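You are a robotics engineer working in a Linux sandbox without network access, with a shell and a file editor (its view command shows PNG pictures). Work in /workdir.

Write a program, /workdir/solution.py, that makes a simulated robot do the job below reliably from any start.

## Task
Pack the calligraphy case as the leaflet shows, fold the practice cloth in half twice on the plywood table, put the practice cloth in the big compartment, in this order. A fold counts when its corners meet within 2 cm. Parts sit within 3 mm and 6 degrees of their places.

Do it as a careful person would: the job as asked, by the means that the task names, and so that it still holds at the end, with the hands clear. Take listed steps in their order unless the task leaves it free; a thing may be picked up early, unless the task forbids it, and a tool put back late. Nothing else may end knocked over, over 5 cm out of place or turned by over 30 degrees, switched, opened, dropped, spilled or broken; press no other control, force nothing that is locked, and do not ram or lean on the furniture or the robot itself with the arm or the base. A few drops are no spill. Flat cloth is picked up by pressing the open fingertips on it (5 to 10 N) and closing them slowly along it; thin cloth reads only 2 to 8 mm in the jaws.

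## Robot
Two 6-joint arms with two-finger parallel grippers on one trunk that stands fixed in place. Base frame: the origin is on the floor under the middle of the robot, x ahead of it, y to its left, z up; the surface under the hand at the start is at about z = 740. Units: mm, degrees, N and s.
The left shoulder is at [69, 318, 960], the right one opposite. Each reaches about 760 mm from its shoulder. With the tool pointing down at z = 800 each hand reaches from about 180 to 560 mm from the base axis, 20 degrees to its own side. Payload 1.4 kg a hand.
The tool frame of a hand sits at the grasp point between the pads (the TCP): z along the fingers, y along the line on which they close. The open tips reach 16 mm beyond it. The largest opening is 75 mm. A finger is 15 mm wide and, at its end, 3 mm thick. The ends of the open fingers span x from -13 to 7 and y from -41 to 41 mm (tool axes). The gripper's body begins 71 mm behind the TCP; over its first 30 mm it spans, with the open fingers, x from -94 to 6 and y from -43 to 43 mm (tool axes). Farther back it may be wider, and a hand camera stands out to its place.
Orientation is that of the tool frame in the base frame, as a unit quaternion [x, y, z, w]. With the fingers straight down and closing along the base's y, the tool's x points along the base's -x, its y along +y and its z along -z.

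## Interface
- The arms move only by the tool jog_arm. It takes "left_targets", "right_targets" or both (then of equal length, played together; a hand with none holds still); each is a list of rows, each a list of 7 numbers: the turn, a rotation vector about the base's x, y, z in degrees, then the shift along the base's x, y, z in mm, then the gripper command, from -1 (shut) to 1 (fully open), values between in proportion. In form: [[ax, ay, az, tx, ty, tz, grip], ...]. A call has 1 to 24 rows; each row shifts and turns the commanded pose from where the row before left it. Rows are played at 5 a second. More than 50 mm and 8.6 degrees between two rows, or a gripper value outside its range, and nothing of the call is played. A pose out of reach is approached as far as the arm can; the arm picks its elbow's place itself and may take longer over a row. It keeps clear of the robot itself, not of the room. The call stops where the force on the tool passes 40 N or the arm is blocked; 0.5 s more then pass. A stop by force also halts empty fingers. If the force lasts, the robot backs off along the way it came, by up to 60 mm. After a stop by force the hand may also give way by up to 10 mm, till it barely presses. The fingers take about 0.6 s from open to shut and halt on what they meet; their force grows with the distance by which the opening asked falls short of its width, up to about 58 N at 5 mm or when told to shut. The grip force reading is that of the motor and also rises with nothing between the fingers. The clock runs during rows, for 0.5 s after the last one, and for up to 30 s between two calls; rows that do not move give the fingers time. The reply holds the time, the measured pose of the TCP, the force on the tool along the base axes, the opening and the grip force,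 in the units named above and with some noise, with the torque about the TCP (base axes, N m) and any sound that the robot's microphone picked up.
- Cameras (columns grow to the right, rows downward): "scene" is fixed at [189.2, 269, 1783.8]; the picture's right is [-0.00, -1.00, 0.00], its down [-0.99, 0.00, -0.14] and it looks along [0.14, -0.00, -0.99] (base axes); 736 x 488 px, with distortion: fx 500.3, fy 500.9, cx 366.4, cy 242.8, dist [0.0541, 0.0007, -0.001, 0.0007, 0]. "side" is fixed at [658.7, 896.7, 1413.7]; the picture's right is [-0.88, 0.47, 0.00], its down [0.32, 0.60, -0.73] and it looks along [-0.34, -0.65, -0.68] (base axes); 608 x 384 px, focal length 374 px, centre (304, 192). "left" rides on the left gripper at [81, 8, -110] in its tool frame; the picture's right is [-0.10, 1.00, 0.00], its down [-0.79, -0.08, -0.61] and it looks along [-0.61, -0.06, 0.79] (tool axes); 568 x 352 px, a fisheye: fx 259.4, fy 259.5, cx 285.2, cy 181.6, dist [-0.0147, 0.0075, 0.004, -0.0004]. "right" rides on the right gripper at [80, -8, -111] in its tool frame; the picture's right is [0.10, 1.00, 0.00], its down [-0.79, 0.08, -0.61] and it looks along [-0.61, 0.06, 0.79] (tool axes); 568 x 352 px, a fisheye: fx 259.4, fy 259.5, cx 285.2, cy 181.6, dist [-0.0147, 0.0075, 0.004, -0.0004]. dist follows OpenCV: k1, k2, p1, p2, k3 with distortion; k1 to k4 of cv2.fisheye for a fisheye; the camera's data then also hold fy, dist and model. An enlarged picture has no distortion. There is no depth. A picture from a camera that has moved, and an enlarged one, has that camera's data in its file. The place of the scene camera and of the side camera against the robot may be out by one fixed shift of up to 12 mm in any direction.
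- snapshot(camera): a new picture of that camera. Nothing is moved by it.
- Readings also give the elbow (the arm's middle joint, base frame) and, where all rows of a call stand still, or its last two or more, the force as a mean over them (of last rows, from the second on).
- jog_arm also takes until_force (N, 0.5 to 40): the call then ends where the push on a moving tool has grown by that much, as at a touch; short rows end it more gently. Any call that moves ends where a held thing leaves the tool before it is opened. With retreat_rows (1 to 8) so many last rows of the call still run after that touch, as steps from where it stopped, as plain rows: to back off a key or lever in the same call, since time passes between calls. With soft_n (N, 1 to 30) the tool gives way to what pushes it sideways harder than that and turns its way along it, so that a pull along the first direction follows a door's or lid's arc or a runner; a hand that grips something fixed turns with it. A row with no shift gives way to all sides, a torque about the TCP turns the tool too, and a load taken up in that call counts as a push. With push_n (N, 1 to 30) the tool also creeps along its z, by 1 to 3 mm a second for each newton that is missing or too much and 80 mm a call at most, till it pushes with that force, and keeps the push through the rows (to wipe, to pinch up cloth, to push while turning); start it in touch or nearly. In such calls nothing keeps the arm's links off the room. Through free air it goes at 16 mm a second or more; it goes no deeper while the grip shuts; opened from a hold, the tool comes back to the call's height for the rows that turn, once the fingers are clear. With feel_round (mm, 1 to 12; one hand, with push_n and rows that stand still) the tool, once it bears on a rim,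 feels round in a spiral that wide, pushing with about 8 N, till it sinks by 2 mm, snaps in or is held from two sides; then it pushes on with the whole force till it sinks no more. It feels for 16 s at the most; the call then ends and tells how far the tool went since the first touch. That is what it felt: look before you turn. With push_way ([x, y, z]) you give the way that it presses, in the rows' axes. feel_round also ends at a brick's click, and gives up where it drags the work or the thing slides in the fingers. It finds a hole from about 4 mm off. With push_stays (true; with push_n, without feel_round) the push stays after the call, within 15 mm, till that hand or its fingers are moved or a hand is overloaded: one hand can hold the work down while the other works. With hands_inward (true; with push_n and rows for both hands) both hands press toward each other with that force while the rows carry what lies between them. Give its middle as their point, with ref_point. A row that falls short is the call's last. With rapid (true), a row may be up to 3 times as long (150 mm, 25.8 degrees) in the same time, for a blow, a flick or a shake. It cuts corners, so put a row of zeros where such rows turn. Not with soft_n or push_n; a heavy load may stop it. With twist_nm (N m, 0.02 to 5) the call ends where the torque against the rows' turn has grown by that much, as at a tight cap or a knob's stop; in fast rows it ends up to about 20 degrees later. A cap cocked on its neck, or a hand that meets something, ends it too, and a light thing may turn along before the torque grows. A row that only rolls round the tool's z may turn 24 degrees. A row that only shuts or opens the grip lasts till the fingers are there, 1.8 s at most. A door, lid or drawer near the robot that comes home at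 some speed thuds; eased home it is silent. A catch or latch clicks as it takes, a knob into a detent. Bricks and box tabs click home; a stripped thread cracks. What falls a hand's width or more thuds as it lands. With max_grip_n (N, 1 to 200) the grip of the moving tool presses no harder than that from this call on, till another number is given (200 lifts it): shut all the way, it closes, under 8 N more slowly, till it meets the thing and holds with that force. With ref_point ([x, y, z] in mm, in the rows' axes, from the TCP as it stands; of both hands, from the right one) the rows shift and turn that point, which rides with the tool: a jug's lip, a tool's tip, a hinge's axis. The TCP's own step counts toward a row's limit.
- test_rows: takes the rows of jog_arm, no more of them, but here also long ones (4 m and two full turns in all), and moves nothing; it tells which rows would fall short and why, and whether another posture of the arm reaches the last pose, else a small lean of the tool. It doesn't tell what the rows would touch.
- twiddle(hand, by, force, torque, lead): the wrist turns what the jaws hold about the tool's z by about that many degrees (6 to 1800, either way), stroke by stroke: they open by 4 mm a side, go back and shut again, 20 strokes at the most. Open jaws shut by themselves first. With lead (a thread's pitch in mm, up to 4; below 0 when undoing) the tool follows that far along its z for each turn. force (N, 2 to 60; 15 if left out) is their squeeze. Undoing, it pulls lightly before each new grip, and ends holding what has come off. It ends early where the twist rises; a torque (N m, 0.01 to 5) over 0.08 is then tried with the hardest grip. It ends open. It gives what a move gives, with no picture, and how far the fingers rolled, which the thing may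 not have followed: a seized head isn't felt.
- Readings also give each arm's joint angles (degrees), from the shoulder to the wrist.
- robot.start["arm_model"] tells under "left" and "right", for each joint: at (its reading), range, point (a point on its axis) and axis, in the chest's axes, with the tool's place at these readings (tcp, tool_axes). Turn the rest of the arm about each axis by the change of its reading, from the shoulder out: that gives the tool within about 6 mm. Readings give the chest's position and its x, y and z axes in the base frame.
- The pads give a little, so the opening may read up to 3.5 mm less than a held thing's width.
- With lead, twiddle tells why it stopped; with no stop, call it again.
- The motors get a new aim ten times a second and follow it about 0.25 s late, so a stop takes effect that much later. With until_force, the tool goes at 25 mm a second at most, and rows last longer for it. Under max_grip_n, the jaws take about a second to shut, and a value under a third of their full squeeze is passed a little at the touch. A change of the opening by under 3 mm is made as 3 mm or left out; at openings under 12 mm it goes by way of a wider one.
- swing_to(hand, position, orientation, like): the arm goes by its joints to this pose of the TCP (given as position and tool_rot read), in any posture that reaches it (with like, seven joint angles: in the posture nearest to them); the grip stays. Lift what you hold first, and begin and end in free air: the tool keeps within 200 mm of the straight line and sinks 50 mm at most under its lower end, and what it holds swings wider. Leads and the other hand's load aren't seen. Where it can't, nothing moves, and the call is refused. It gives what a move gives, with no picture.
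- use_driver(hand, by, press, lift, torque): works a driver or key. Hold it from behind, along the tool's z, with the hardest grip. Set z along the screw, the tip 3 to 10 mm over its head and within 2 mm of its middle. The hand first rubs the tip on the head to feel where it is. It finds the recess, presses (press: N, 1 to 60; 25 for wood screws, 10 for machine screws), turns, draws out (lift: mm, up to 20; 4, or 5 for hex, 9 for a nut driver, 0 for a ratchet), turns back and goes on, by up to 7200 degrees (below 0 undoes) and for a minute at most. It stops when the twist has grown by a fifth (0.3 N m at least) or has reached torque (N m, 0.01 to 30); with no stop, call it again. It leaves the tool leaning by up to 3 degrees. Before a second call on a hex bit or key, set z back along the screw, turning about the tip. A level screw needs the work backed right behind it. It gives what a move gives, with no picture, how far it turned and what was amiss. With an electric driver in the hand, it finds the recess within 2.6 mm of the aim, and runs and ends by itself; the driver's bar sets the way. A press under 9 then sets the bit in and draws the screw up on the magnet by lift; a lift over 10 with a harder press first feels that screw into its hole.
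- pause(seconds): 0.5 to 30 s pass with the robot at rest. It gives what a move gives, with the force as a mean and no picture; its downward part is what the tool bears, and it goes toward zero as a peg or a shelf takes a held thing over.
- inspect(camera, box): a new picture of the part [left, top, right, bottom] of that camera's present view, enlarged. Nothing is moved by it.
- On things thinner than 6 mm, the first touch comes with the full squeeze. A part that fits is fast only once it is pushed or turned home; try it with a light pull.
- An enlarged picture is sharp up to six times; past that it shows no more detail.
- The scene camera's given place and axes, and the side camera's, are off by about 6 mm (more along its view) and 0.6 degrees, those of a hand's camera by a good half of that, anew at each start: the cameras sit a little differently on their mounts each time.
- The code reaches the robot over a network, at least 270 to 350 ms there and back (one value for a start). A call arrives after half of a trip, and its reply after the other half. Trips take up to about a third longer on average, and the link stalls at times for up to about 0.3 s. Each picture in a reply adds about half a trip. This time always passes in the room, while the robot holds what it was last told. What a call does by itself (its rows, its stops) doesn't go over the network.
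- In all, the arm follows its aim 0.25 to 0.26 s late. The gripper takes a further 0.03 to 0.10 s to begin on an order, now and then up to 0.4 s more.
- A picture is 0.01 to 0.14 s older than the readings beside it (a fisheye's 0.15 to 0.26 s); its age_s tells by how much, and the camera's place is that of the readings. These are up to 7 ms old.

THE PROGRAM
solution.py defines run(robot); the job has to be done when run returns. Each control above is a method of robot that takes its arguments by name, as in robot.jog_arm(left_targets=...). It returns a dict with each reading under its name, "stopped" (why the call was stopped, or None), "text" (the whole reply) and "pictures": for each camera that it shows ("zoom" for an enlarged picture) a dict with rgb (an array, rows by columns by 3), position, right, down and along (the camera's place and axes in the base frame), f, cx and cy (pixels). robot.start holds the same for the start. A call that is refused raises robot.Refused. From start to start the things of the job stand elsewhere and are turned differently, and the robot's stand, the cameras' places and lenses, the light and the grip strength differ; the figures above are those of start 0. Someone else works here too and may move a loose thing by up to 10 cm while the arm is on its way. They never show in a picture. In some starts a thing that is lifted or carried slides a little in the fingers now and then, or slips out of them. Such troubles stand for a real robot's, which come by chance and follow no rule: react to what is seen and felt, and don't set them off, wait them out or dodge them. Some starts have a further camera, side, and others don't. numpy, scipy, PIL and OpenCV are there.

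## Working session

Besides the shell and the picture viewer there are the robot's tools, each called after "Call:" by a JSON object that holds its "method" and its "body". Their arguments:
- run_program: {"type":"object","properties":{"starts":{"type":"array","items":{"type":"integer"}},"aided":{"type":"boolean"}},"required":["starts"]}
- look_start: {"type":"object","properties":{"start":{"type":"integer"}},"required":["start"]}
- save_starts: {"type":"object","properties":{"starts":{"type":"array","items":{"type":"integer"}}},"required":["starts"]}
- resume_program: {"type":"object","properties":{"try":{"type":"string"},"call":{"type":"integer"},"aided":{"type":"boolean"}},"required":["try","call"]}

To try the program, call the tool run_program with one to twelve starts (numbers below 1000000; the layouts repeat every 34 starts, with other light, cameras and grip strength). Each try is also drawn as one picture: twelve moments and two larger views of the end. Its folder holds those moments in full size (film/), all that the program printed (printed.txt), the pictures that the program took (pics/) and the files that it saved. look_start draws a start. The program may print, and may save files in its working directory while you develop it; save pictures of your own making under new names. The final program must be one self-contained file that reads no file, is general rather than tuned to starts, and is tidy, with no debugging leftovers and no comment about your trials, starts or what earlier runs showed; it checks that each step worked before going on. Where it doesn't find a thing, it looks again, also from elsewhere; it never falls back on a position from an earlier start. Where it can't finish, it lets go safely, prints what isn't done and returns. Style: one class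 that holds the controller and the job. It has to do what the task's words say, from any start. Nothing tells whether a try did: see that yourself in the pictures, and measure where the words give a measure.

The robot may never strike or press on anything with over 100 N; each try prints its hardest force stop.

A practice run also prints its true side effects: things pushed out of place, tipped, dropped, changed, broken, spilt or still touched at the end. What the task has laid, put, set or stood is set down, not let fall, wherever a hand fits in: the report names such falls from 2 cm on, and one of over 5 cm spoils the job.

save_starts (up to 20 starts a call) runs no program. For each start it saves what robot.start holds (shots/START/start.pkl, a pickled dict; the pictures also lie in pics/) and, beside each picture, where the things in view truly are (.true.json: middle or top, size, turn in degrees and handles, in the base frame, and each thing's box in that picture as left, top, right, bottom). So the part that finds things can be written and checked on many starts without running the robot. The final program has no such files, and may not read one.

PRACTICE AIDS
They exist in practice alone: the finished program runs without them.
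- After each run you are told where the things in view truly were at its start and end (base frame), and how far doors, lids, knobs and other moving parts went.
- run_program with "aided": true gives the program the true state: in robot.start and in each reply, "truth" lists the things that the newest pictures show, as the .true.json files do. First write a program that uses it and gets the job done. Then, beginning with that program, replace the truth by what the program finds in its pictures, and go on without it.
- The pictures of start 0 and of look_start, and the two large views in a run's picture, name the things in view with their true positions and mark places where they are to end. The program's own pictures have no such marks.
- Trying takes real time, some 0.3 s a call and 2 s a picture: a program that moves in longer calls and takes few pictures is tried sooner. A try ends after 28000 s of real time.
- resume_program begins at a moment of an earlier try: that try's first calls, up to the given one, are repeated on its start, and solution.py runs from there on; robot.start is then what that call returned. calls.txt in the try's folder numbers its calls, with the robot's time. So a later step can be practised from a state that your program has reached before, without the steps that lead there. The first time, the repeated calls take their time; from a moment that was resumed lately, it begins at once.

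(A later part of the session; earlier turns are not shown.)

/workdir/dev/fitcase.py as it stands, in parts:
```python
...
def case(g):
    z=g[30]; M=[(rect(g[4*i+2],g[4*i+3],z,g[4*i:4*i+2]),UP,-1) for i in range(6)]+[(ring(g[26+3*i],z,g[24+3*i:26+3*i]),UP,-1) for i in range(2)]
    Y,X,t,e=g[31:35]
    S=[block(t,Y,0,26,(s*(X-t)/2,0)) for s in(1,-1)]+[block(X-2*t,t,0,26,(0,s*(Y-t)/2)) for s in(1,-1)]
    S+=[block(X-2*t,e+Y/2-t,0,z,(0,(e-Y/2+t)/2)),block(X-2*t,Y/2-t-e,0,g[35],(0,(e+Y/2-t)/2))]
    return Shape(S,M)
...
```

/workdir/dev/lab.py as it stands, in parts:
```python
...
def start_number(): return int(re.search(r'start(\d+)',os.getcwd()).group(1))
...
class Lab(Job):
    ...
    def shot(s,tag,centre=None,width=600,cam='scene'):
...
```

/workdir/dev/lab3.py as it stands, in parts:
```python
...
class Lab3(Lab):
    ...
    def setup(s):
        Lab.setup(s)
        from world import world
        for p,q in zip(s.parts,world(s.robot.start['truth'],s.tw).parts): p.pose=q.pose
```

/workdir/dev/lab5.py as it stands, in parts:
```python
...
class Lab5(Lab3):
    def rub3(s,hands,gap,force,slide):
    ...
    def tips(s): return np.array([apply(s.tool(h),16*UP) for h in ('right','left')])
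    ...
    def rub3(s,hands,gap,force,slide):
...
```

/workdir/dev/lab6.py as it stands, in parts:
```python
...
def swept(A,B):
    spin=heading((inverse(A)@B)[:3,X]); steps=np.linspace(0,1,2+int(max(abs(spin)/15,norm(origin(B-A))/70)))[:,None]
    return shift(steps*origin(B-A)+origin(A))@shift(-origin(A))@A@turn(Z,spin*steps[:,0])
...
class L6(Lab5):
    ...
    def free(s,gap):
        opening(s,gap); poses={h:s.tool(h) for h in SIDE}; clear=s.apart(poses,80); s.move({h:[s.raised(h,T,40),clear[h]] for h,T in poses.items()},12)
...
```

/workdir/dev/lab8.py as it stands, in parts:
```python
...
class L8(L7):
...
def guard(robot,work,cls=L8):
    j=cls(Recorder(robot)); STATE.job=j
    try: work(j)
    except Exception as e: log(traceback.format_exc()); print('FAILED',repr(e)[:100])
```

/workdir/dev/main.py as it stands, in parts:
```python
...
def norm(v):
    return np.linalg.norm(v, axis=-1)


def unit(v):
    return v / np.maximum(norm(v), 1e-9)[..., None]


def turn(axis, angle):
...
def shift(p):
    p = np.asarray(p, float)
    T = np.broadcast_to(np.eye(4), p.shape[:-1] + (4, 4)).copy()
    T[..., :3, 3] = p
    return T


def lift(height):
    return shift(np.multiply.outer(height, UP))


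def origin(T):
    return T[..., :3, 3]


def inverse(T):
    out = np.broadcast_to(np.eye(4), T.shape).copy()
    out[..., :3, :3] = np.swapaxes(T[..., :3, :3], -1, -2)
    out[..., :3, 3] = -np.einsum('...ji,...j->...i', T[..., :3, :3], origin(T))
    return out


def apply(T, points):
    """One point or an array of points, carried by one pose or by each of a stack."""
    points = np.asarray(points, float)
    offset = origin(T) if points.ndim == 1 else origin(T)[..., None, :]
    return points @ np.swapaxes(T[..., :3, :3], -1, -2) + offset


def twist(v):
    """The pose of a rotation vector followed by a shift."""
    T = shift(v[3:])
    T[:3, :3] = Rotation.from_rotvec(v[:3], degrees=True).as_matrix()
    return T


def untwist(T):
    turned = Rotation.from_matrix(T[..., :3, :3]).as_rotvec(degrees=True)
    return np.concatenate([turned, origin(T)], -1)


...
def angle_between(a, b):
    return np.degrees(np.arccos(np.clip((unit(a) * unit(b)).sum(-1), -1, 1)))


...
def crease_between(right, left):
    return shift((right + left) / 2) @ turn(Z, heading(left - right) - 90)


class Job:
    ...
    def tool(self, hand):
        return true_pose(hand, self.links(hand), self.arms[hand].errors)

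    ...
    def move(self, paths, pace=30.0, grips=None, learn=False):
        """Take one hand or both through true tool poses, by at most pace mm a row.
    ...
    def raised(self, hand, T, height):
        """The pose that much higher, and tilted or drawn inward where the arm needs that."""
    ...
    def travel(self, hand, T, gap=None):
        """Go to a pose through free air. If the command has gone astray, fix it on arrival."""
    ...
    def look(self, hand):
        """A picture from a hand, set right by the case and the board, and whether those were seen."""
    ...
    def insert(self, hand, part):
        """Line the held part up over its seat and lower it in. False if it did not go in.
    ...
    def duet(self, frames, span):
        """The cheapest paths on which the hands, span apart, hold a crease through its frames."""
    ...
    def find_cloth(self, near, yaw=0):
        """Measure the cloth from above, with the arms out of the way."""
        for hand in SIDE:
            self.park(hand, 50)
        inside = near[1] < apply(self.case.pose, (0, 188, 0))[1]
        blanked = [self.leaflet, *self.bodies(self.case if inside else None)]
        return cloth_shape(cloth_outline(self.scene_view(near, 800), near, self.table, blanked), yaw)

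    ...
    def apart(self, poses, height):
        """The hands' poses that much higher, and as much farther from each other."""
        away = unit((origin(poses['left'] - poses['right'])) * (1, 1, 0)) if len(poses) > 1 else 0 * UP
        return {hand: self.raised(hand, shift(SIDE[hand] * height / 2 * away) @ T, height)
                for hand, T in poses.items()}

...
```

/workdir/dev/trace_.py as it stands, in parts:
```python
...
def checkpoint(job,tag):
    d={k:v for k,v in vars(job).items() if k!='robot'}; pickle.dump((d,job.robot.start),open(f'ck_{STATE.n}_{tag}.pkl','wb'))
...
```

View /workdir/view/a.png

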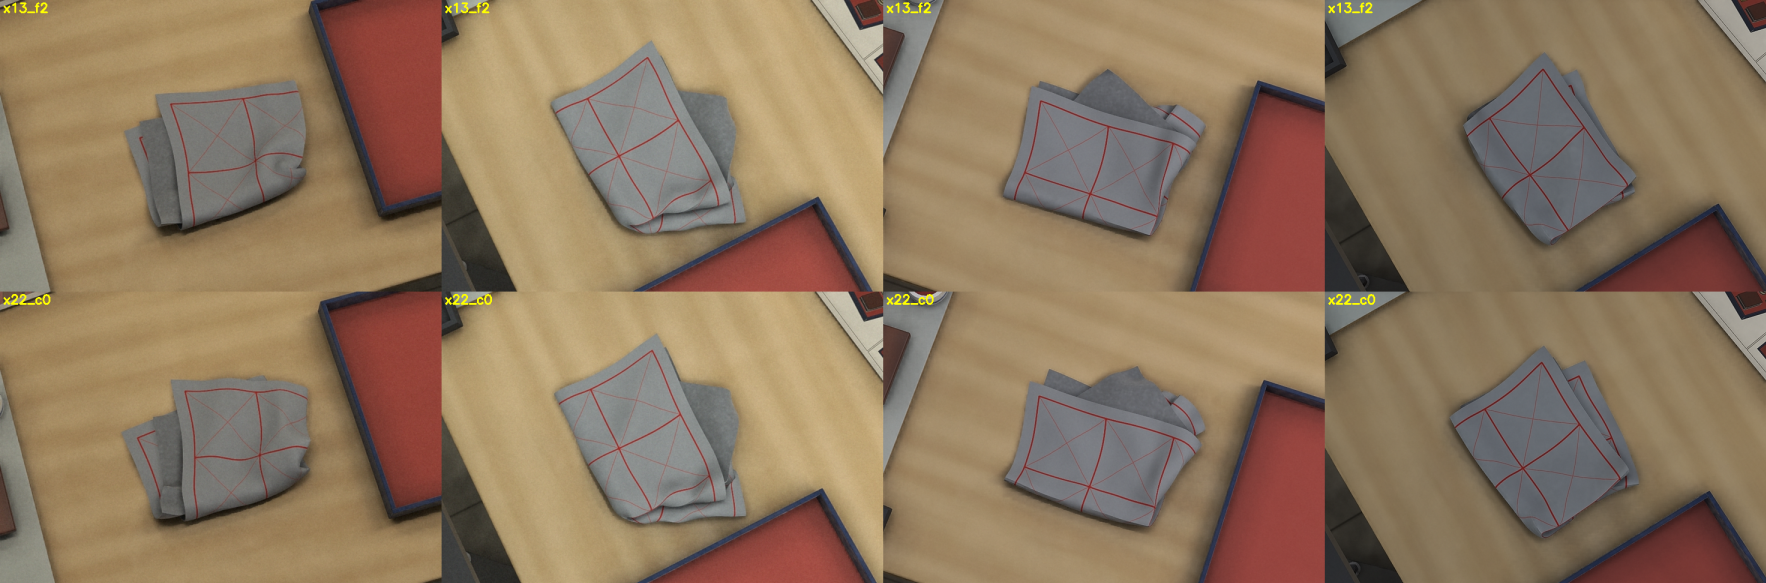

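```bash
cd /workdir
cat > dev/lab9.py <<'E'
from lab8 import *
def c_(a): return str(np.round(a).astype(int).tolist()).replace(' ','')
class L9(L8):
    def hold(s,tag,F,E,d,span,a,gap,force):
        """pinch at F, hang over the start of the lay that ends at E"""
        fr=[lift(a/2)@F,*swept(lift(a+36)@F,E@shift((-d*(a+40),0,a+22))),E@shift((-d*a/2,0,a/2)),E@lift(20)]
        plan=s.duet(np.array([F,lift(25)@F,*fr]),span)
        if not np.isfinite(plan.cost): raise RuntimeError('no plan '+tag)
        P={h:np.array(p) for h,p in plan.paths.items()}; poses={h:P[h][0] for h in P}
        for attempt in range(4):
            for h,T in s.apart(poses,80).items(): s.travel(h,T,gap); s.look(h)
            s.move({h:[s.raised(h,T,35),lift(18)@T,lift(8)@T] for h,T in poses.items()},10,learn=True); s.move(poses,4)
            s.rub3(poses,0,force,0); C=s.c(tag+' shut'); t=s.tips()
            for h in P: s.shot(tag+'shut_'+h,cam=h)
            s.move({h:[lift(2)@s.tool(h),lift(12)@poses[h]] for h in P},8); G=[s.arms[h].gap for h in SIDE]
            log('##',tag,'pinch',(gap,force),'gaps L,R',G,'ab',c_(np.abs(apply(inverse(F),C)[:,0]-apply(inverse(F),t)[[1,0,0,1] if tag=='f1' else [1]*4,0])))
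            if min(G)>.5 and G[0]<6.5: break
            s.move({h:lift(2)@poses[h] for h in P},6); s.rub3(SIDE,gap,6,0); s.free(gap)
        s.move({h:P[h][1:-2] for h in P},18); s.robot.pause(seconds=1); G=s.c(tag+' hang'); t=s.tips(); s.keys={h:P[h][-3:] for h in P}; s.E,s.d,s.a,s.tag,s.spn=E,d,a,tag,span
        log('##',tag,'hang',c_(t[[1,0,0,1] if tag=='f1' else [1]*4,2]-G[:,2]),s.diff(G),'lean',{h[0]:[c_([90-angle_between(T[:3,2],E[:3,k]) for k in(0,1)]) for T in P[h][-3:]] for h in P})
    def diff(s,C):
        Q=apply(inverse(s.E),C)[:,:2]*(-s.d,1); return c_([Q[0]-Q[3],Q[1]-Q[2]] if s.tag=='f1' else Q[[0,2,1]]-Q[3])
    def pose(s,h,x,z,roll=0,wide=0,y=0):
        """x: way along the lay from the nominal edge"""
        K=s.keys[h]; zs=[20,s.a/2,s.a+22]; r=untwist(inverse(K[1])@K[::-1])[:,:3]; R=K[1]@twist(np.r_[[np.interp(z,zs,r[:,k]) for k in range(3)],0,0,0])
        R=s.E@turn(Y,s.d*roll)@inverse(s.E)@R; R=shift(-origin(R))@R
        return shift(apply(s.E,(s.d*(x-s.a),SIDE[h]*(s.spn+wide)/2+y,z)))@lift(5.6*abs(R[2,0]))@R@lift(-16)
    def path(s,pts,pace=10,**k):
        pts=pts if isinstance(pts,dict) else {h:pts for h in SIDE}
        return s.move({h:[s.pose(h,x,z,**k) for x,z in pts[h]] for h in SIDE},pace)
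    def trial(s,name,pts,end,**k):
        try:
            first=(pts['left'] if isinstance(pts,dict) else pts)[0]
            s.path([(first[0],s.a+22)],16,**k); s.robot.pause(seconds=1); H=s.diff(s.c('h'))
            s.path(pts,8,**k); A=s.diff(s.c('a'))
            for h in SIDE: s.shot(s.tag+'early_'+h,cam=h)
            s.path(end,10,**k); C=s.c('b'); log('##',name,'hang',H,'early',A,'end',s.diff(C),'edge',c_(apply(inverse(s.E),C)[:,0]*s.d+s.a))
            return C
        except RuntimeError as e: log('##',name,e)
    def up(s): s.path([(s.a/2,s.a/2+10),(0,s.a+22)],16)
    def even(s,D=12,E=60,z=20,**k):
        a=s.a; return s.trial(f'even D{D} E{E} {k}',[(20-E-20,a+12),(20-E,a-D),(20,a-D),(D+35,a-D-25)],[(a/2+10,a/2),(a-8,z)],**k)
    def steep(s,X,toe=0,z=20):
        a=s.a; b=a-34; X=X if isinstance(X,dict) else {h:X for h in SIDE}
        return s.trial(f'steep {X} {toe}',{h:[(-35,a+12),(-15,a-10),(18,a-10),(18+X[h],b),(18+X[h]+18+toe,b-12),(18+X[h]+40+toe,b-35)] for h in SIDE},{h:[(18+X[h]+toe+b/2+8,b/2),(18+X[h]+toe+b-12,z)] for h in SIDE})
    def start1(j,rows,gap=50,force=10,th=-80):
        cx,cy=origin(j.case.pose)[:2]; c=j.find_cloth(origin(j.case.pose)+(16,359,0)); K=c.corners; j.c('flat')
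        F=crease_between(K[:,0].mean(0),K[:,1].mean(0))@shift((-17.15*rows,0,0)); span=norm(K[0,1]-K[0,0])-34; s_,c_=abs(np.sin(np.radians(th))),np.cos(np.radians(th))
        j.H=shift((max(cx-170,215)+(274*s_+171*c_)/2,cy+188+30+(274*c_+171*s_)/2,741))@turn(Z,th); j.th=th
        j.hold('f1',F,j.H@shift((65,0,0)),1,span,151+17*rows,gap,force)
    def start2(j,rows,gap=66,force=12,inset=24):
        cx,cy=origin(j.case.pose)[:2]; c=j.find_cloth(origin(j.H),j.th); K=c.corners; u=unit(K[1].mean(0)-K[0].mean(0))
        left,right=K[0].mean(0)+inset*u,K[1].mean(0)-16*u; span=norm(left-right); F=lift(2)@crease_between(right,left)@shift((17.1*rows,0,0)); j.span=span
        j.E2=shift((330,cy+188+140,741)); j.hold('f2',F,j.E2,-1,span,137-gap/2+3+17*rows,gap,force)
    def done(s,near,yaw):
        s.free(30); log('##',s.tag,'free',s.diff(s.c('free'))); s.see(s.tag,near,yaw); checkpoint(s,s.tag)
E
cat > solution.py <<'E'
import sys; sys.path.insert(0,'/workdir/dev')
from lab9 import *
def work(j):
    j.setup(); v=start_number()//34%4; rows=v%2
    j.start1(rows)
    if not rows:
        for k in [{},dict(D=25),dict(D=5),dict(roll=30),dict(roll=-25),dict(wide=7),dict(wide=-15),dict(E=20)]: j.even(**k); j.up()
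        j.even()
    else:
        for X,toe in [(-10,0),(0,0),(10,0),(20,0),(0,10),(-10,15)]: j.steep(X,toe); j.up()
        X={'left':5.,'right':5.}
        for k in range(4):
            Q=apply(inverse(j.E),j.steep({h:round(X[h]) for h in X}))[:,0]; m={'left':Q[3]-Q[0],'right':Q[2]-Q[1]}
            if max(map(abs,m.values()))<5 or k==3: break
            for h in X: X[h]+=.7*m[h]
            j.up()
    j.done(origin(j.H),j.th)
    rows=v in(1,2); j.start2(rows,inset=24 if v%2 else 32)
    if not rows:
        for k in [{},dict(D=25),dict(roll=30),dict(roll=42),dict(wide=6),dict(E=20)]: j.even(**k); j.up()
        j.even()
    else:
        for X,toe in [(-10,0),(0,0),(10,0),(20,0),(0,10),(30,0)]: j.steep(X,toe); j.up()
        j.steep(15)
    j.done(apply(j.E2,(55,0,0)),0)
def run(robot): guard(robot,work,L9)
E
python -c "import solution"
```

```text
(no output)
```

```bash
cd /workdir; cat solution.py; wc -l src/* dev/lab*.py; ls runs | tail -8
```

```text
import sys; sys.path.insert(0,'/workdir/dev')
from lab9 import *
def work(j):
    j.setup(); v=start_number()//34%4; rows=v%2
    j.start1(rows)
    if not rows:
        for k in [{},dict(D=25),dict(D=5),dict(roll=30),dict(roll=-25),dict(wide=7),dict(wide=-15),dict(E=20)]: j.even(**k); j.up()
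        j.even()
    else:
        for X,toe in [(-10,0),(0,0),(10,0),(20,0),(0,10),(-10,15)]: j.steep(X,toe); j.up()
        X={'left':5.,'right':5.}
        for k in range(4):
            Q=apply(inverse(j.E),j.steep({h:round(X[h]) for h in X}))[:,0]; m={'left':Q[3]-Q[0],'right':Q[2]-Q[1]}
            if max(map(abs,m.values()))<5 or k==3: break
            for h in X: X[h]+=.7*m[h]
            j.up()
    j.done(origin(j.H),j.th)
    rows=v in(1,2); j.start2(rows,inset=24 if v%2 else 32)
    if not rows:
        for k in [{},dict(D=25),dict(roll=30),dict(roll=42),dict(wide=6),dict(E=20)]: j.even(**k); j.up()
        j.even()
    else:
        for X,toe in [(-10,0),(0,0),(10,0),(20,0),(0,10),(30,0)]: j.steep(X,toe); j.up()
        j.steep(15)
    j.done(apply(j.E2,(55,0,0)),0)
def run(robot): guard(robot,work,L9)
   189 src/10_geometry.py
   296 src/20_vision.py
   192 src/30_things.py
    60 src/35_ground.py
   269 src/37_search.py
    74 src/38_cloth_model.py
   373 src/40_control.py
    75 src/50_find.py
   343 src/60_parts.py
    92 src/70_cloth.py
   110 dev/lab.py
    27 dev/lab3.py
    43 dev/lab4.py
    63 dev/lab5.py
    61 dev/lab6.py
    50 dev/lab7.py
    47 dev/lab8.py
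    56 dev/lab9.py
  2420 total
029_start105
029_start3
029_start37
029_start71
030_start105
030_start3
030_start37
030_start71
```

```bash
cd /workdir; cat dev/lab9.py; cat dev/lab8.py
```

```text
from lab8 import *
def c_(a): return str(np.round(a).astype(int).tolist()).replace(' ','')
class L9(L8):
    def hold(s,tag,F,E,d,span,a,gap,force):
        """pinch at F, hang over the start of the lay that ends at E"""
        fr=[lift(a/2)@F,*swept(lift(a+36)@F,E@shift((-d*(a+40),0,a+22))),E@shift((-d*a/2,0,a/2)),E@lift(20)]
        plan=s.duet(np.array([F,lift(25)@F,*fr]),span)
        if not np.isfinite(plan.cost): raise RuntimeError('no plan '+tag)
        P={h:np.array(p) for h,p in plan.paths.items()}; poses={h:P[h][0] for h in P}
        for attempt in range(4):
            for h,T in s.apart(poses,80).items(): s.travel(h,T,gap); s.look(h)
            s.move({h:[s.raised(h,T,35),lift(18)@T,lift(8)@T] for h,T in poses.items()},10,learn=True); s.move(poses,4)
            s.rub3(poses,0,force,0); C=s.c(tag+' shut'); t=s.tips()
            for h in P: s.shot(tag+'shut_'+h,cam=h)
            s.move({h:[lift(2)@s.tool(h),lift(12)@poses[h]] for h in P},8); G=[s.arms[h].gap for h in SIDE]
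            log('##',tag,'pinch',(gap,force),'gaps L,R',G,'ab',c_(np.abs(apply(inverse(F),C)[:,0]-apply(inverse(F),t)[[1,0,0,1] if tag=='f1' else [1]*4,0])))
            if min(G)>.5 and G[0]<6.5: break
            s.move({h:lift(2)@poses[h] for h in P},6); s.rub3(SIDE,gap,6,0); s.free(gap)
        s.move({h:P[h][1:-2] for h in P},18); s.robot.pause(seconds=1); G=s.c(tag+' hang'); t=s.tips(); s.keys={h:P[h][-3:] for h in P}; s.E,s.d,s.a,s.tag,s.spn=E,d,a,tag,span
        log('##',tag,'hang',c_(t[[1,0,0,1] if tag=='f1' else [1]*4,2]-G[:,2]),s.diff(G),'lean',{h[0]:[c_([90-angle_between(T[:3,2],E[:3,k]) for k in(0,1)]) for T in P[h][-3:]] for h in P})
    def diff(s,C):
        Q=apply(inverse(s.E),C)[:,:2]*(-s.d,1); return c_([Q[0]-Q[3],Q[1]-Q[2]] if s.tag=='f1' else Q[[0,2,1]]-Q[3])
    def pose(s,h,x,z,roll=0,wide=0,y=0):
        """x: way along the lay from the nominal edge"""
        K=s.keys[h]; zs=[20,s.a/2,s.a+22]; r=untwist(inverse(K[1])@K[::-1])[:,:3]; R=K[1]@twist(np.r_[[np.interp(z,zs,r[:,k]) for k in range(3)],0,0,0])
        R=s.E@turn(Y,s.d*roll)@inverse(s.E)@R; R=shift(-origin(R))@R
        return shift(apply(s.E,(s.d*(x-s.a),SIDE[h]*(s.spn+wide)/2+y,z)))@lift(5.6*abs(R[2,0]))@R@lift(-16)
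    def path(s,pts,pace=10,**k):
        pts=pts if isinstance(pts,dict) else {h:pts for h in SIDE}
        return s.move({h:[s.pose(h,x,z,**k) for x,z in pts[h]] for h in SIDE},pace)
    def trial(s,name,pts,end,**k):
        try:
            first=(pts['left'] if isinstance(pts,dict) else pts)[0]
            s.path([(first[0],s.a+22)],16,**k); s.robot.pause(seconds=1); H=s.diff(s.c('h'))
            s.path(pts,8,**k); A=s.diff(s.c('a'))
            for h in SIDE: s.shot(s.tag+'early_'+h,cam=h)
            s.path(end,10,**k); C=s.c('b'); log('##',name,'hang',H,'early',A,'end',s.diff(C),'edge',c_(apply(inverse(s.E),C)[:,0]*s.d+s.a))
            return C
        except RuntimeError as e: log('##',name,e)
    def up(s): s.path([(s.a/2,s.a/2+10),(0,s.a+22)],16)
    def even(s,D=12,E=60,z=20,**k):
        a=s.a; return s.trial(f'even D{D} E{E} {k}',[(20-E-20,a+12),(20-E,a-D),(20,a-D),(D+35,a-D-25)],[(a/2+10,a/2),(a-8,z)],**k)
    def steep(s,X,toe=0,z=20):
        a=s.a; b=a-34; X=X if isinstance(X,dict) else {h:X for h in SIDE}
        return s.trial(f'steep {X} {toe}',{h:[(-35,a+12),(-15,a-10),(18,a-10),(18+X[h],b),(18+X[h]+18+toe,b-12),(18+X[h]+40+toe,b-35)] for h in SIDE},{h:[(18+X[h]+toe+b/2+8,b/2),(18+X[h]+toe+b-12,z)] for h in SIDE})
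    def start1(j,rows,gap=50,force=10,th=-80):
        cx,cy=origin(j.case.pose)[:2]; c=j.find_cloth(origin(j.case.pose)+(16,359,0)); K=c.corners; j.c('flat')
        F=crease_between(K[:,0].mean(0),K[:,1].mean(0))@shift((-17.15*rows,0,0)); span=norm(K[0,1]-K[0,0])-34; s_,c_=abs(np.sin(np.radians(th))),np.cos(np.radians(th))
        j.H=shift((max(cx-170,215)+(274*s_+171*c_)/2,cy+188+30+(274*c_+171*s_)/2,741))@turn(Z,th); j.th=th
        j.hold('f1',F,j.H@shift((65,0,0)),1,span,151+17*rows,gap,force)
    def start2(j,rows,gap=66,force=12,inset=24):
        cx,cy=origin(j.case.pose)[:2]; c=j.find_cloth(origin(j.H),j.th); K=c.corners; u=unit(K[1].mean(0)-K[0].mean(0))
        left,right=K[0].mean(0)+inset*u,K[1].mean(0)-16*u; span=norm(left-right); F=lift(2)@crease_between(right,left)@shift((17.1*rows,0,0)); j.span=span
        j.E2=shift((330,cy+188+140,741)); j.hold('f2',F,j.E2,-1,span,137-gap/2+3+17*rows,gap,force)
    def done(s,near,yaw):
        s.free(30); log('##',s.tag,'free',s.diff(s.c('free'))); s.see(s.tag,near,yaw); checkpoint(s,s.tag)
from lab7 import *
class L8(L7):
    def route_(s,F,E,d,h,drag,z,roll=0):
        far=h+drag; R=lambda k:turn(Y,d*roll*k)
        return [lift(h/2)@F@R(.5),*swept(lift(h+38)@F,E@shift((-d*(far+15),0,h+30))),*at(E,(-d*(far+5),h+12),(-d*(far-30),h-12)),E@shift((-d*(drag/2+h/2-14),0,h/2+4))@R(.6),E@lift(z)@R(1)]
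    def finish(s,tag,P,E):
        s.move({k:P[k][:-4] for k in P},18); s.robot.pause(seconds=1); G=s.c(tag+' hang'); t=s.tips()
        log('HANG',tag,(t[:,2].mean()-G[:,2]).round().tolist(),rel(shift(t.mean(0))@shift(-origin(E))@E,G))
        s.move({k:P[k][-4:-1] for k in P},10); C=s.c(tag+' half'); log('STEP',tag,rel(E,C))
        for k in P: s.shot(tag+'half_'+k,cam=k)
        s.move({k:P[k][-1] for k in P},10); C=s.c(tag+' step'); log('STEP',tag,rel(E,C),'tips',rel(E,s.tips()))
        for k in P: s.shot(tag+'down_'+k,cam=k)
        opening(s,30); poses={h:s.tool(h) for h in SIDE}; clear=s.apart(poses,80); s.move({h:[T@lift(-25),clear[h]] for h,T in poses.items()},12)
        C=s.c(tag+' free'); log('FREE',tag,rel(E,C),'spread',round(norm(C[:,None]-C).max()))
    def lay(s,tag,F,E,d,span,h,gap,force,drag,z,roll=0):
        P=s.grab(tag,F@shift((-gap/2,0,0)),span,gap,0,force,s.route_(F,E,d,h,drag,z,roll),0); log('SHUT',tag,rel(F,s.shut),'tips',rel(F,s.shut_tips)); s.finish(tag,P,E)
    def fold1(j,gap,force,off,drag,z,th=-80):
        cx,cy=origin(j.case.pose)[:2]; c=j.find_cloth(origin(j.case.pose)+(16,359,0)); K=c.corners; j.c('flat')
        F=crease_between(K[:,0].mean(0),K[:,1].mean(0))@shift((-off,0,0)); span=norm(K[0,1]-K[0,0])-32; s_,c_=abs(np.sin(np.radians(th))),np.cos(np.radians(th))
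        j.H=shift((max(cx-170,215)+(274*s_+171*c_)/2,cy+188+30+(274*c_+171*s_)/2,741))@turn(Z,th); j.th=th
        j.lay('f1',F,j.H@shift((65,0,0)),1,span,172-gap/2+off,gap,force,drag,z); j.see('f1',origin(j.H),th); checkpoint(j,'half')
    def fold2(j,gap,force,inset,off,drag,z,roll):
        cx,cy=origin(j.case.pose)[:2]; c=j.find_cloth(origin(j.H),j.th); K=c.corners; u=unit(K[1].mean(0)-K[0].mean(0))
        left,right=K[0].mean(0)+inset*u,K[1].mean(0)-16*u; span=norm(left-right); F=lift(2)@crease_between(right,left)@shift((off,0,0)); j.span=span
        j.E2=shift((350,cy+188+140,741)); log('SPAN',span)
        j.lay('f2',F,j.E2,-1,span,142-gap/2+off,gap,force,drag,z,roll); j.see('f2',apply(j.E2,(55,0,0)),0); checkpoint(j,'quarter')
    def cycle(s,tag,roll,gap,low,out,slide,z=20,E=None):
        c=s.find_cloth(apply(s.E2,(55,0,0)),0); K=c.corners; E=s.E2 if E is None else E
        S=c.frame@shift((-c.size[0]/2,0,0)); span=np.clip(c.size[1]-42,118,140); h=c.size[0]-30; R=turn(Y,-roll); s.c('before')
        F=S@shift((-out,0,low))@R@shift((gap/2,0,0)); F0=shift(flatz(origin(F)))@shift(-origin(S))@S
        plan=s.duet(np.array([F,lift(25)@F,*s.route_(F0,E,-1,h,10,z,roll)]),span)
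        if not np.isfinite(plan.cost): log('GRAB',tag,'no plan'); return
        P={k:np.array(p) for k,p in plan.paths.items()}; poses={k:P[k][0] for k in P}
        for k,T in s.apart(poses,90).items(): s.travel(k,T,gap); s.look(k)
        s.move({k:[lift(15)@T@lift(-40),T@lift(-25),T@lift(-8)] for k,T in poses.items()},10,learn=True); s.move(poses,4)
        for k in P: s.shot(tag+'open_'+k,cam=k)
        if slide:
            for g in np.linspace(gap,8,4)[1:]: s.move({k:shift(F[:3,0]*(gap-g)/2*slide)@poses[k] for k in P},3,{k:g/37.5-1 for k in P})
        opening(s,0,8); C=s.c(tag+' shut'); t=s.tips()
        for k in P: s.shot(tag+'shut_'+k,cam=k)
        s.move({k:[lift(2)@s.tool(k),P[k][1]] for k in P},8)
        log('GRAB',tag,(roll,gap,low,out,slide),c.size.round(),[s.arms[k].gap for k in('right','left')]); log('SHUT',tag,rel(F0,C),'tips',rel(F0,t))
        s.finish(tag,{k:P[k][2:] for k in P},E); s.see(tag,apply(E,(55,0,0)),0)
def guard(robot,work,cls=L8):
    j=cls(Recorder(robot)); STATE.job=j
    try: work(j)
    except Exception as e: log(traceback.format_exc()); print('FAILED',repr(e)[:100])
```

Call:
{"method": "run_program", "body": {"starts": [3,37,71,105], "aided": true}}

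```text
start 3: the program ran to its end; ended at 568 s after 284 calls; force stops 0; side effects: none; picture: runs/031_start3/film.png
truly, at the start (base frame, mm): beige writing brush middle [413.0, 528.0, 764.0], turned -90.0 degrees; brass paperweight middle [498.0, 610.0, 749.0], turned -85.0 degrees; brown writing brush middle [413.0, 488.0, 764.0], turned -90.0 degrees; brass paperweight middle [529.0, 567.0, 758.0], turned -81.0 degrees; ink stone middle [238.0, 375.0, 758.0], turned -5.0 degrees; black ink bottle middle [486.0, 443.0, 782.0], turned -90.0 degrees; stone seal middle [558.0, 520.0, 777.0], turned 13.0 degrees; seal paste pot middle [512.0, 383.0, 760.0], turned 121.0 degrees; ink stone cover middle [408.0, 405.0, 757.0], turned -90.0 degrees; paste pot cover middle [548.0, 467.0, 763.0], turned -90.0 degrees; practice cloth middle [414.0, 170.0, 741.0], its own corners [[240.0, 314.0, 741.0], [237.0, 40.0, 741.0], [580.0, 32.0, 741.0], [583.0, 305.0, 741.0]], 100% lying open; plywood table top [598.0, 155.0, 740.0], turned 90.0 degrees; big compartment top [398.0, -95.0, 744.0], turned -90.0 degrees; calligraphy case middle [398.0, -190.0, 753.0], turned -90.0 degrees; calligraphy parts board middle [413.0, 475.0, 750.0], turned -90.0 degrees
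truly, at the end (base frame, mm): beige writing brush middle [413.0, 528.0, 764.0], turned -90.0 degrees; brass paperweight middle [498.0, 610.0, 749.0], turned -85.0 degrees; brown writing brush middle [413.0, 488.0, 764.0], turned -90.0 degrees; brass paperweight middle [529.0, 567.0, 758.0], turned -81.0 degrees; ink stone middle [238.0, 375.0, 758.0], turned -5.0 degrees; black ink bottle middle [486.0, 443.0, 782.0], turned -90.0 degrees; stone seal middle [558.0, 520.0, 777.0], turned 13.0 degrees; seal paste pot middle [512.0, 383.0, 760.0], turned 121.0 degrees; ink stone cover middle [408.0, 405.0, 757.0], turned -90.0 degrees; paste pot cover middle [548.0, 467.0, 763.0], turned -90.0 degrees; practice cloth middle [379.0, 131.0, 747.0], its own corners [[426.0, 228.0, 742.0], [431.0, 226.0, 741.0], [467.0, 191.0, 741.0], [444.0, 201.0, 742.0]], 30% lying open; plywood table top [598.0, 155.0, 740.0], turned 90.0 degrees; big compartment top [398.0, -95.0, 744.0], turned -90.0 degrees; letter rail middle [371.0, -602.0, 759.0], turned -90.0 degrees; blue letter tile middle [438.0, -539.0, 780.0], turned -90.0 degrees; orange letter tile middle [438.0, -581.0, 780.0], turned -90.0 degrees

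start 37: the program ran to its end; ended at 512 s after 277 calls; force stops 0; side effects: none; picture: runs/031_start37/film.png
truly, at the start (base frame, mm): beige writing brush middle [413.0, 528.0, 764.0], turned -90.0 degrees; brass paperweight middle [498.0, 610.0, 749.0], turned -85.0 degrees; brown writing brush middle [413.0, 488.0, 764.0], turned -90.0 degrees; brass paperweight middle [529.0, 567.0, 758.0], turned -81.0 degrees; ink stone middle [238.0, 375.0, 758.0], turned -5.0 degrees; black ink bottle middle [486.0, 443.0, 782.0], turned -90.0 degrees; stone seal middle [558.0, 520.0, 777.0], turned 13.0 degrees; seal paste pot middle [512.0, 383.0, 760.0], turned 121.0 degrees; ink stone cover middle [408.0, 405.0, 757.0], turned -90.0 degrees; paste pot cover middle [548.0, 467.0, 763.0], turned -90.0 degrees; practice cloth middle [414.0, 170.0, 741.0], its own corners [[240.0, 314.0, 741.0], [237.0, 40.0, 741.0], [580.0, 32.0, 741.0], [583.0, 305.0, 741.0]], 100% lying open; plywood table top [598.0, 155.0, 740.0], turned 90.0 degrees; big compartment top [398.0, -95.0, 744.0], turned -90.0 degrees; calligraphy parts board middle [413.0, 475.0, 750.0], turned -90.0 degrees; calligraphy case middle [398.0, -190.0, 753.0], turned -90.0 degrees
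truly, at the end (base frame, mm): beige writing brush middle [413.0, 528.0, 764.0], turned -90.0 degrees; brass paperweight middle [498.0, 610.0, 749.0], turned -85.0 degrees; brown writing brush middle [413.0, 488.0, 764.0], turned -90.0 degrees; brass paperweight middle [529.0, 567.0, 758.0], turned -81.0 degrees; ink stone middle [238.0, 375.0, 758.0], turned -5.0 degrees; black ink bottle middle [486.0, 443.0, 782.0], turned -90.0 degrees; stone seal middle [558.0, 520.0, 777.0], turned 13.0 degrees; seal paste pot middle [512.0, 383.0, 760.0], turned 121.0 degrees; ink stone cover middle [408.0, 405.0, 757.0], turned -90.0 degrees; paste pot cover middle [548.0, 467.0, 763.0], turned -90.0 degrees; practice cloth middle [377.0, 143.0, 746.0], its own corners [[437.0, 207.0, 748.0], [435.0, 234.0, 742.0], [466.0, 214.0, 741.0], [435.0, 214.0, 745.0]], 29% lying open; plywood table top [598.0, 155.0, 740.0], turned 90.0 degrees; big compartment top [398.0, -95.0, 744.0], turned -90.0 degrees; letter rail middle [371.0, -602.0, 759.0], turned -90.0 degrees; blue letter tile middle [438.0, -539.0, 780.0], turned -90.0 degrees; orange letter tile middle [438.0, -581.0, 780.0], turned -90.0 degrees

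start 71: the program ran to its end; ended at 473 s after 241 calls; force stops 0; side effects: none; picture: runs/031_start71/film.png
truly, at the start (base frame, mm): beige writing brush middle [413.0, 528.0, 764.0], turned -90.0 degrees; brass paperweight middle [498.0, 610.0, 749.0], turned -85.0 degrees; brown writing brush middle [413.0, 488.0, 764.0], turned -90.0 degrees; brass paperweight middle [529.0, 567.0, 758.0], turned -81.0 degrees; ink stone middle [238.0, 375.0, 758.0], turned -5.0 degrees; black ink bottle middle [486.0, 443.0, 782.0], turned -90.0 degrees; stone seal middle [558.0, 520.0, 777.0], turned 13.0 degrees; seal paste pot middle [512.0, 383.0, 760.0], turned 121.0 degrees; ink stone cover middle [408.0, 405.0, 757.0], turned -90.0 degrees; paste pot cover middle [548.0, 467.0, 763.0], turned -90.0 degrees; practice cloth middle [414.0, 169.0, 741.0], its own corners [[240.0, 314.0, 741.0], [237.0, 40.0, 741.0], [580.0, 32.0, 741.0], [583.0, 305.0, 741.0]], 100% lying open; plywood table top [598.0, 155.0, 740.0], turned 90.0 degrees; big compartment top [398.0, -95.0, 744.0], turned -90.0 degrees; calligraphy parts board middle [413.0, 475.0, 750.0], turned -90.0 degrees; calligraphy case middle [398.0, -190.0, 753.0], turned -90.0 degrees
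truly, at the end (base frame, mm): beige writing brush middle [413.0, 528.0, 764.0], turned -90.0 degrees; brass paperweight middle [498.0, 610.0, 749.0], turned -85.0 degrees; brown writing brush middle [413.0, 488.0, 764.0], turned -90.0 degrees; brass paperweight middle [529.0, 567.0, 758.0], turned -81.0 degrees; ink stone middle [238.0, 375.0, 758.0], turned -5.0 degrees; black ink bottle middle [486.0, 443.0, 782.0], turned -90.0 degrees; stone seal middle [558.0, 520.0, 777.0], turned 13.0 degrees; seal paste pot middle [512.0, 383.0, 760.0], turned 121.0 degrees; ink stone cover middle [408.0, 405.0, 757.0], turned -90.0 degrees; paste pot cover middle [548.0, 467.0, 763.0], turned -90.0 degrees; practice cloth middle [393.0, 143.0, 746.0], its own corners [[439.0, 237.0, 744.0], [471.0, 215.0, 741.0], [480.0, 220.0, 741.0], [435.0, 222.0, 744.0]], 30% lying open; plywood table top [598.0, 155.0, 740.0], turned 90.0 degrees; big compartment top [398.0, -95.0, 744.0], turned -90.0 degrees; letter rail middle [371.0, -602.0, 759.0], turned -90.0 degrees; blue letter tile middle [438.0, -539.0, 780.0], turned -90.0 degrees; orange letter tile middle [438.0, -581.0, 780.0], turned -90.0 degrees

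start 105: the program ran to its end; ended at 599 s after 297 calls; force stops 0; side effects: none; picture: runs/031_start105/film.png
truly, at the start (base frame, mm): beige writing brush middle [413.0, 528.0, 764.0], turned -90.0 degrees; brass paperweight middle [498.0, 610.0, 749.0], turned -85.0 degrees; brown writing brush middle [413.0, 488.0, 764.0], turned -90.0 degrees; brass paperweight middle [529.0, 567.0, 758.0], turned -81.0 degrees; ink stone middle [238.0, 375.0, 758.0], turned -5.0 degrees; black ink bottle middle [486.0, 443.0, 782.0], turned -90.0 degrees; stone seal middle [558.0, 520.0, 777.0], turned 13.0 degrees; seal paste pot middle [512.0, 383.0, 760.0], turned 121.0 degrees; ink stone cover middle [408.0, 405.0, 757.0], turned -90.0 degrees; paste pot cover middle [548.0, 467.0, 763.0], turned -90.0 degrees; practice cloth middle [414.0, 169.0, 741.0], its own corners [[240.0, 314.0, 741.0], [237.0, 40.0, 741.0], [580.0, 32.0, 741.0], [583.0, 305.0, 741.0]], 100% lying open; plywood table top [598.0, 155.0, 740.0], turned 90.0 degrees; big compartment top [398.0, -95.0, 744.0], turned -90.0 degrees; calligraphy parts board middle [413.0, 475.0, 750.0], turned -90.0 degrees; calligraphy case middle [398.0, -190.0, 753.0], turned -90.0 degrees
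truly, at the end (base frame, mm): beige writing brush middle [413.0, 528.0, 764.0], turned -90.0 degrees; brass paperweight middle [498.0, 610.0, 749.0], turned -85.0 degrees; brown writing brush middle [413.0, 488.0, 764.0], turned -90.0 degrees; brass paperweight middle [529.0, 567.0, 758.0], turned -81.0 degrees; ink stone middle [238.0, 375.0, 758.0], turned -5.0 degrees; black ink bottle middle [486.0, 443.0, 782.0], turned -90.0 degrees; stone seal middle [558.0, 520.0, 777.0], turned 13.0 degrees; seal paste pot middle [512.0, 383.0, 760.0], turned 121.0 degrees; ink stone cover middle [408.0, 405.0, 757.0], turned -90.0 degrees; paste pot cover middle [548.0, 467.0, 763.0], turned -90.0 degrees; practice cloth middle [367.0, 136.0, 747.0], its own corners [[431.0, 237.0, 741.0], [376.0, 210.0, 741.0], [435.0, 201.0, 741.0], [444.0, 209.0, 743.0]], 29% lying open; plywood table top [598.0, 155.0, 740.0], turned 90.0 degrees; big compartment top [398.0, -95.0, 744.0], turned -90.0 degrees; letter rail middle [371.0, -602.0, 759.0], turned -90.0 degrees; blue letter tile middle [438.0, -539.0, 780.0], turned -90.0 degrees; orange letter tile middle [438.0, -581.0, 780.0], turned -90.0 degrees
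```

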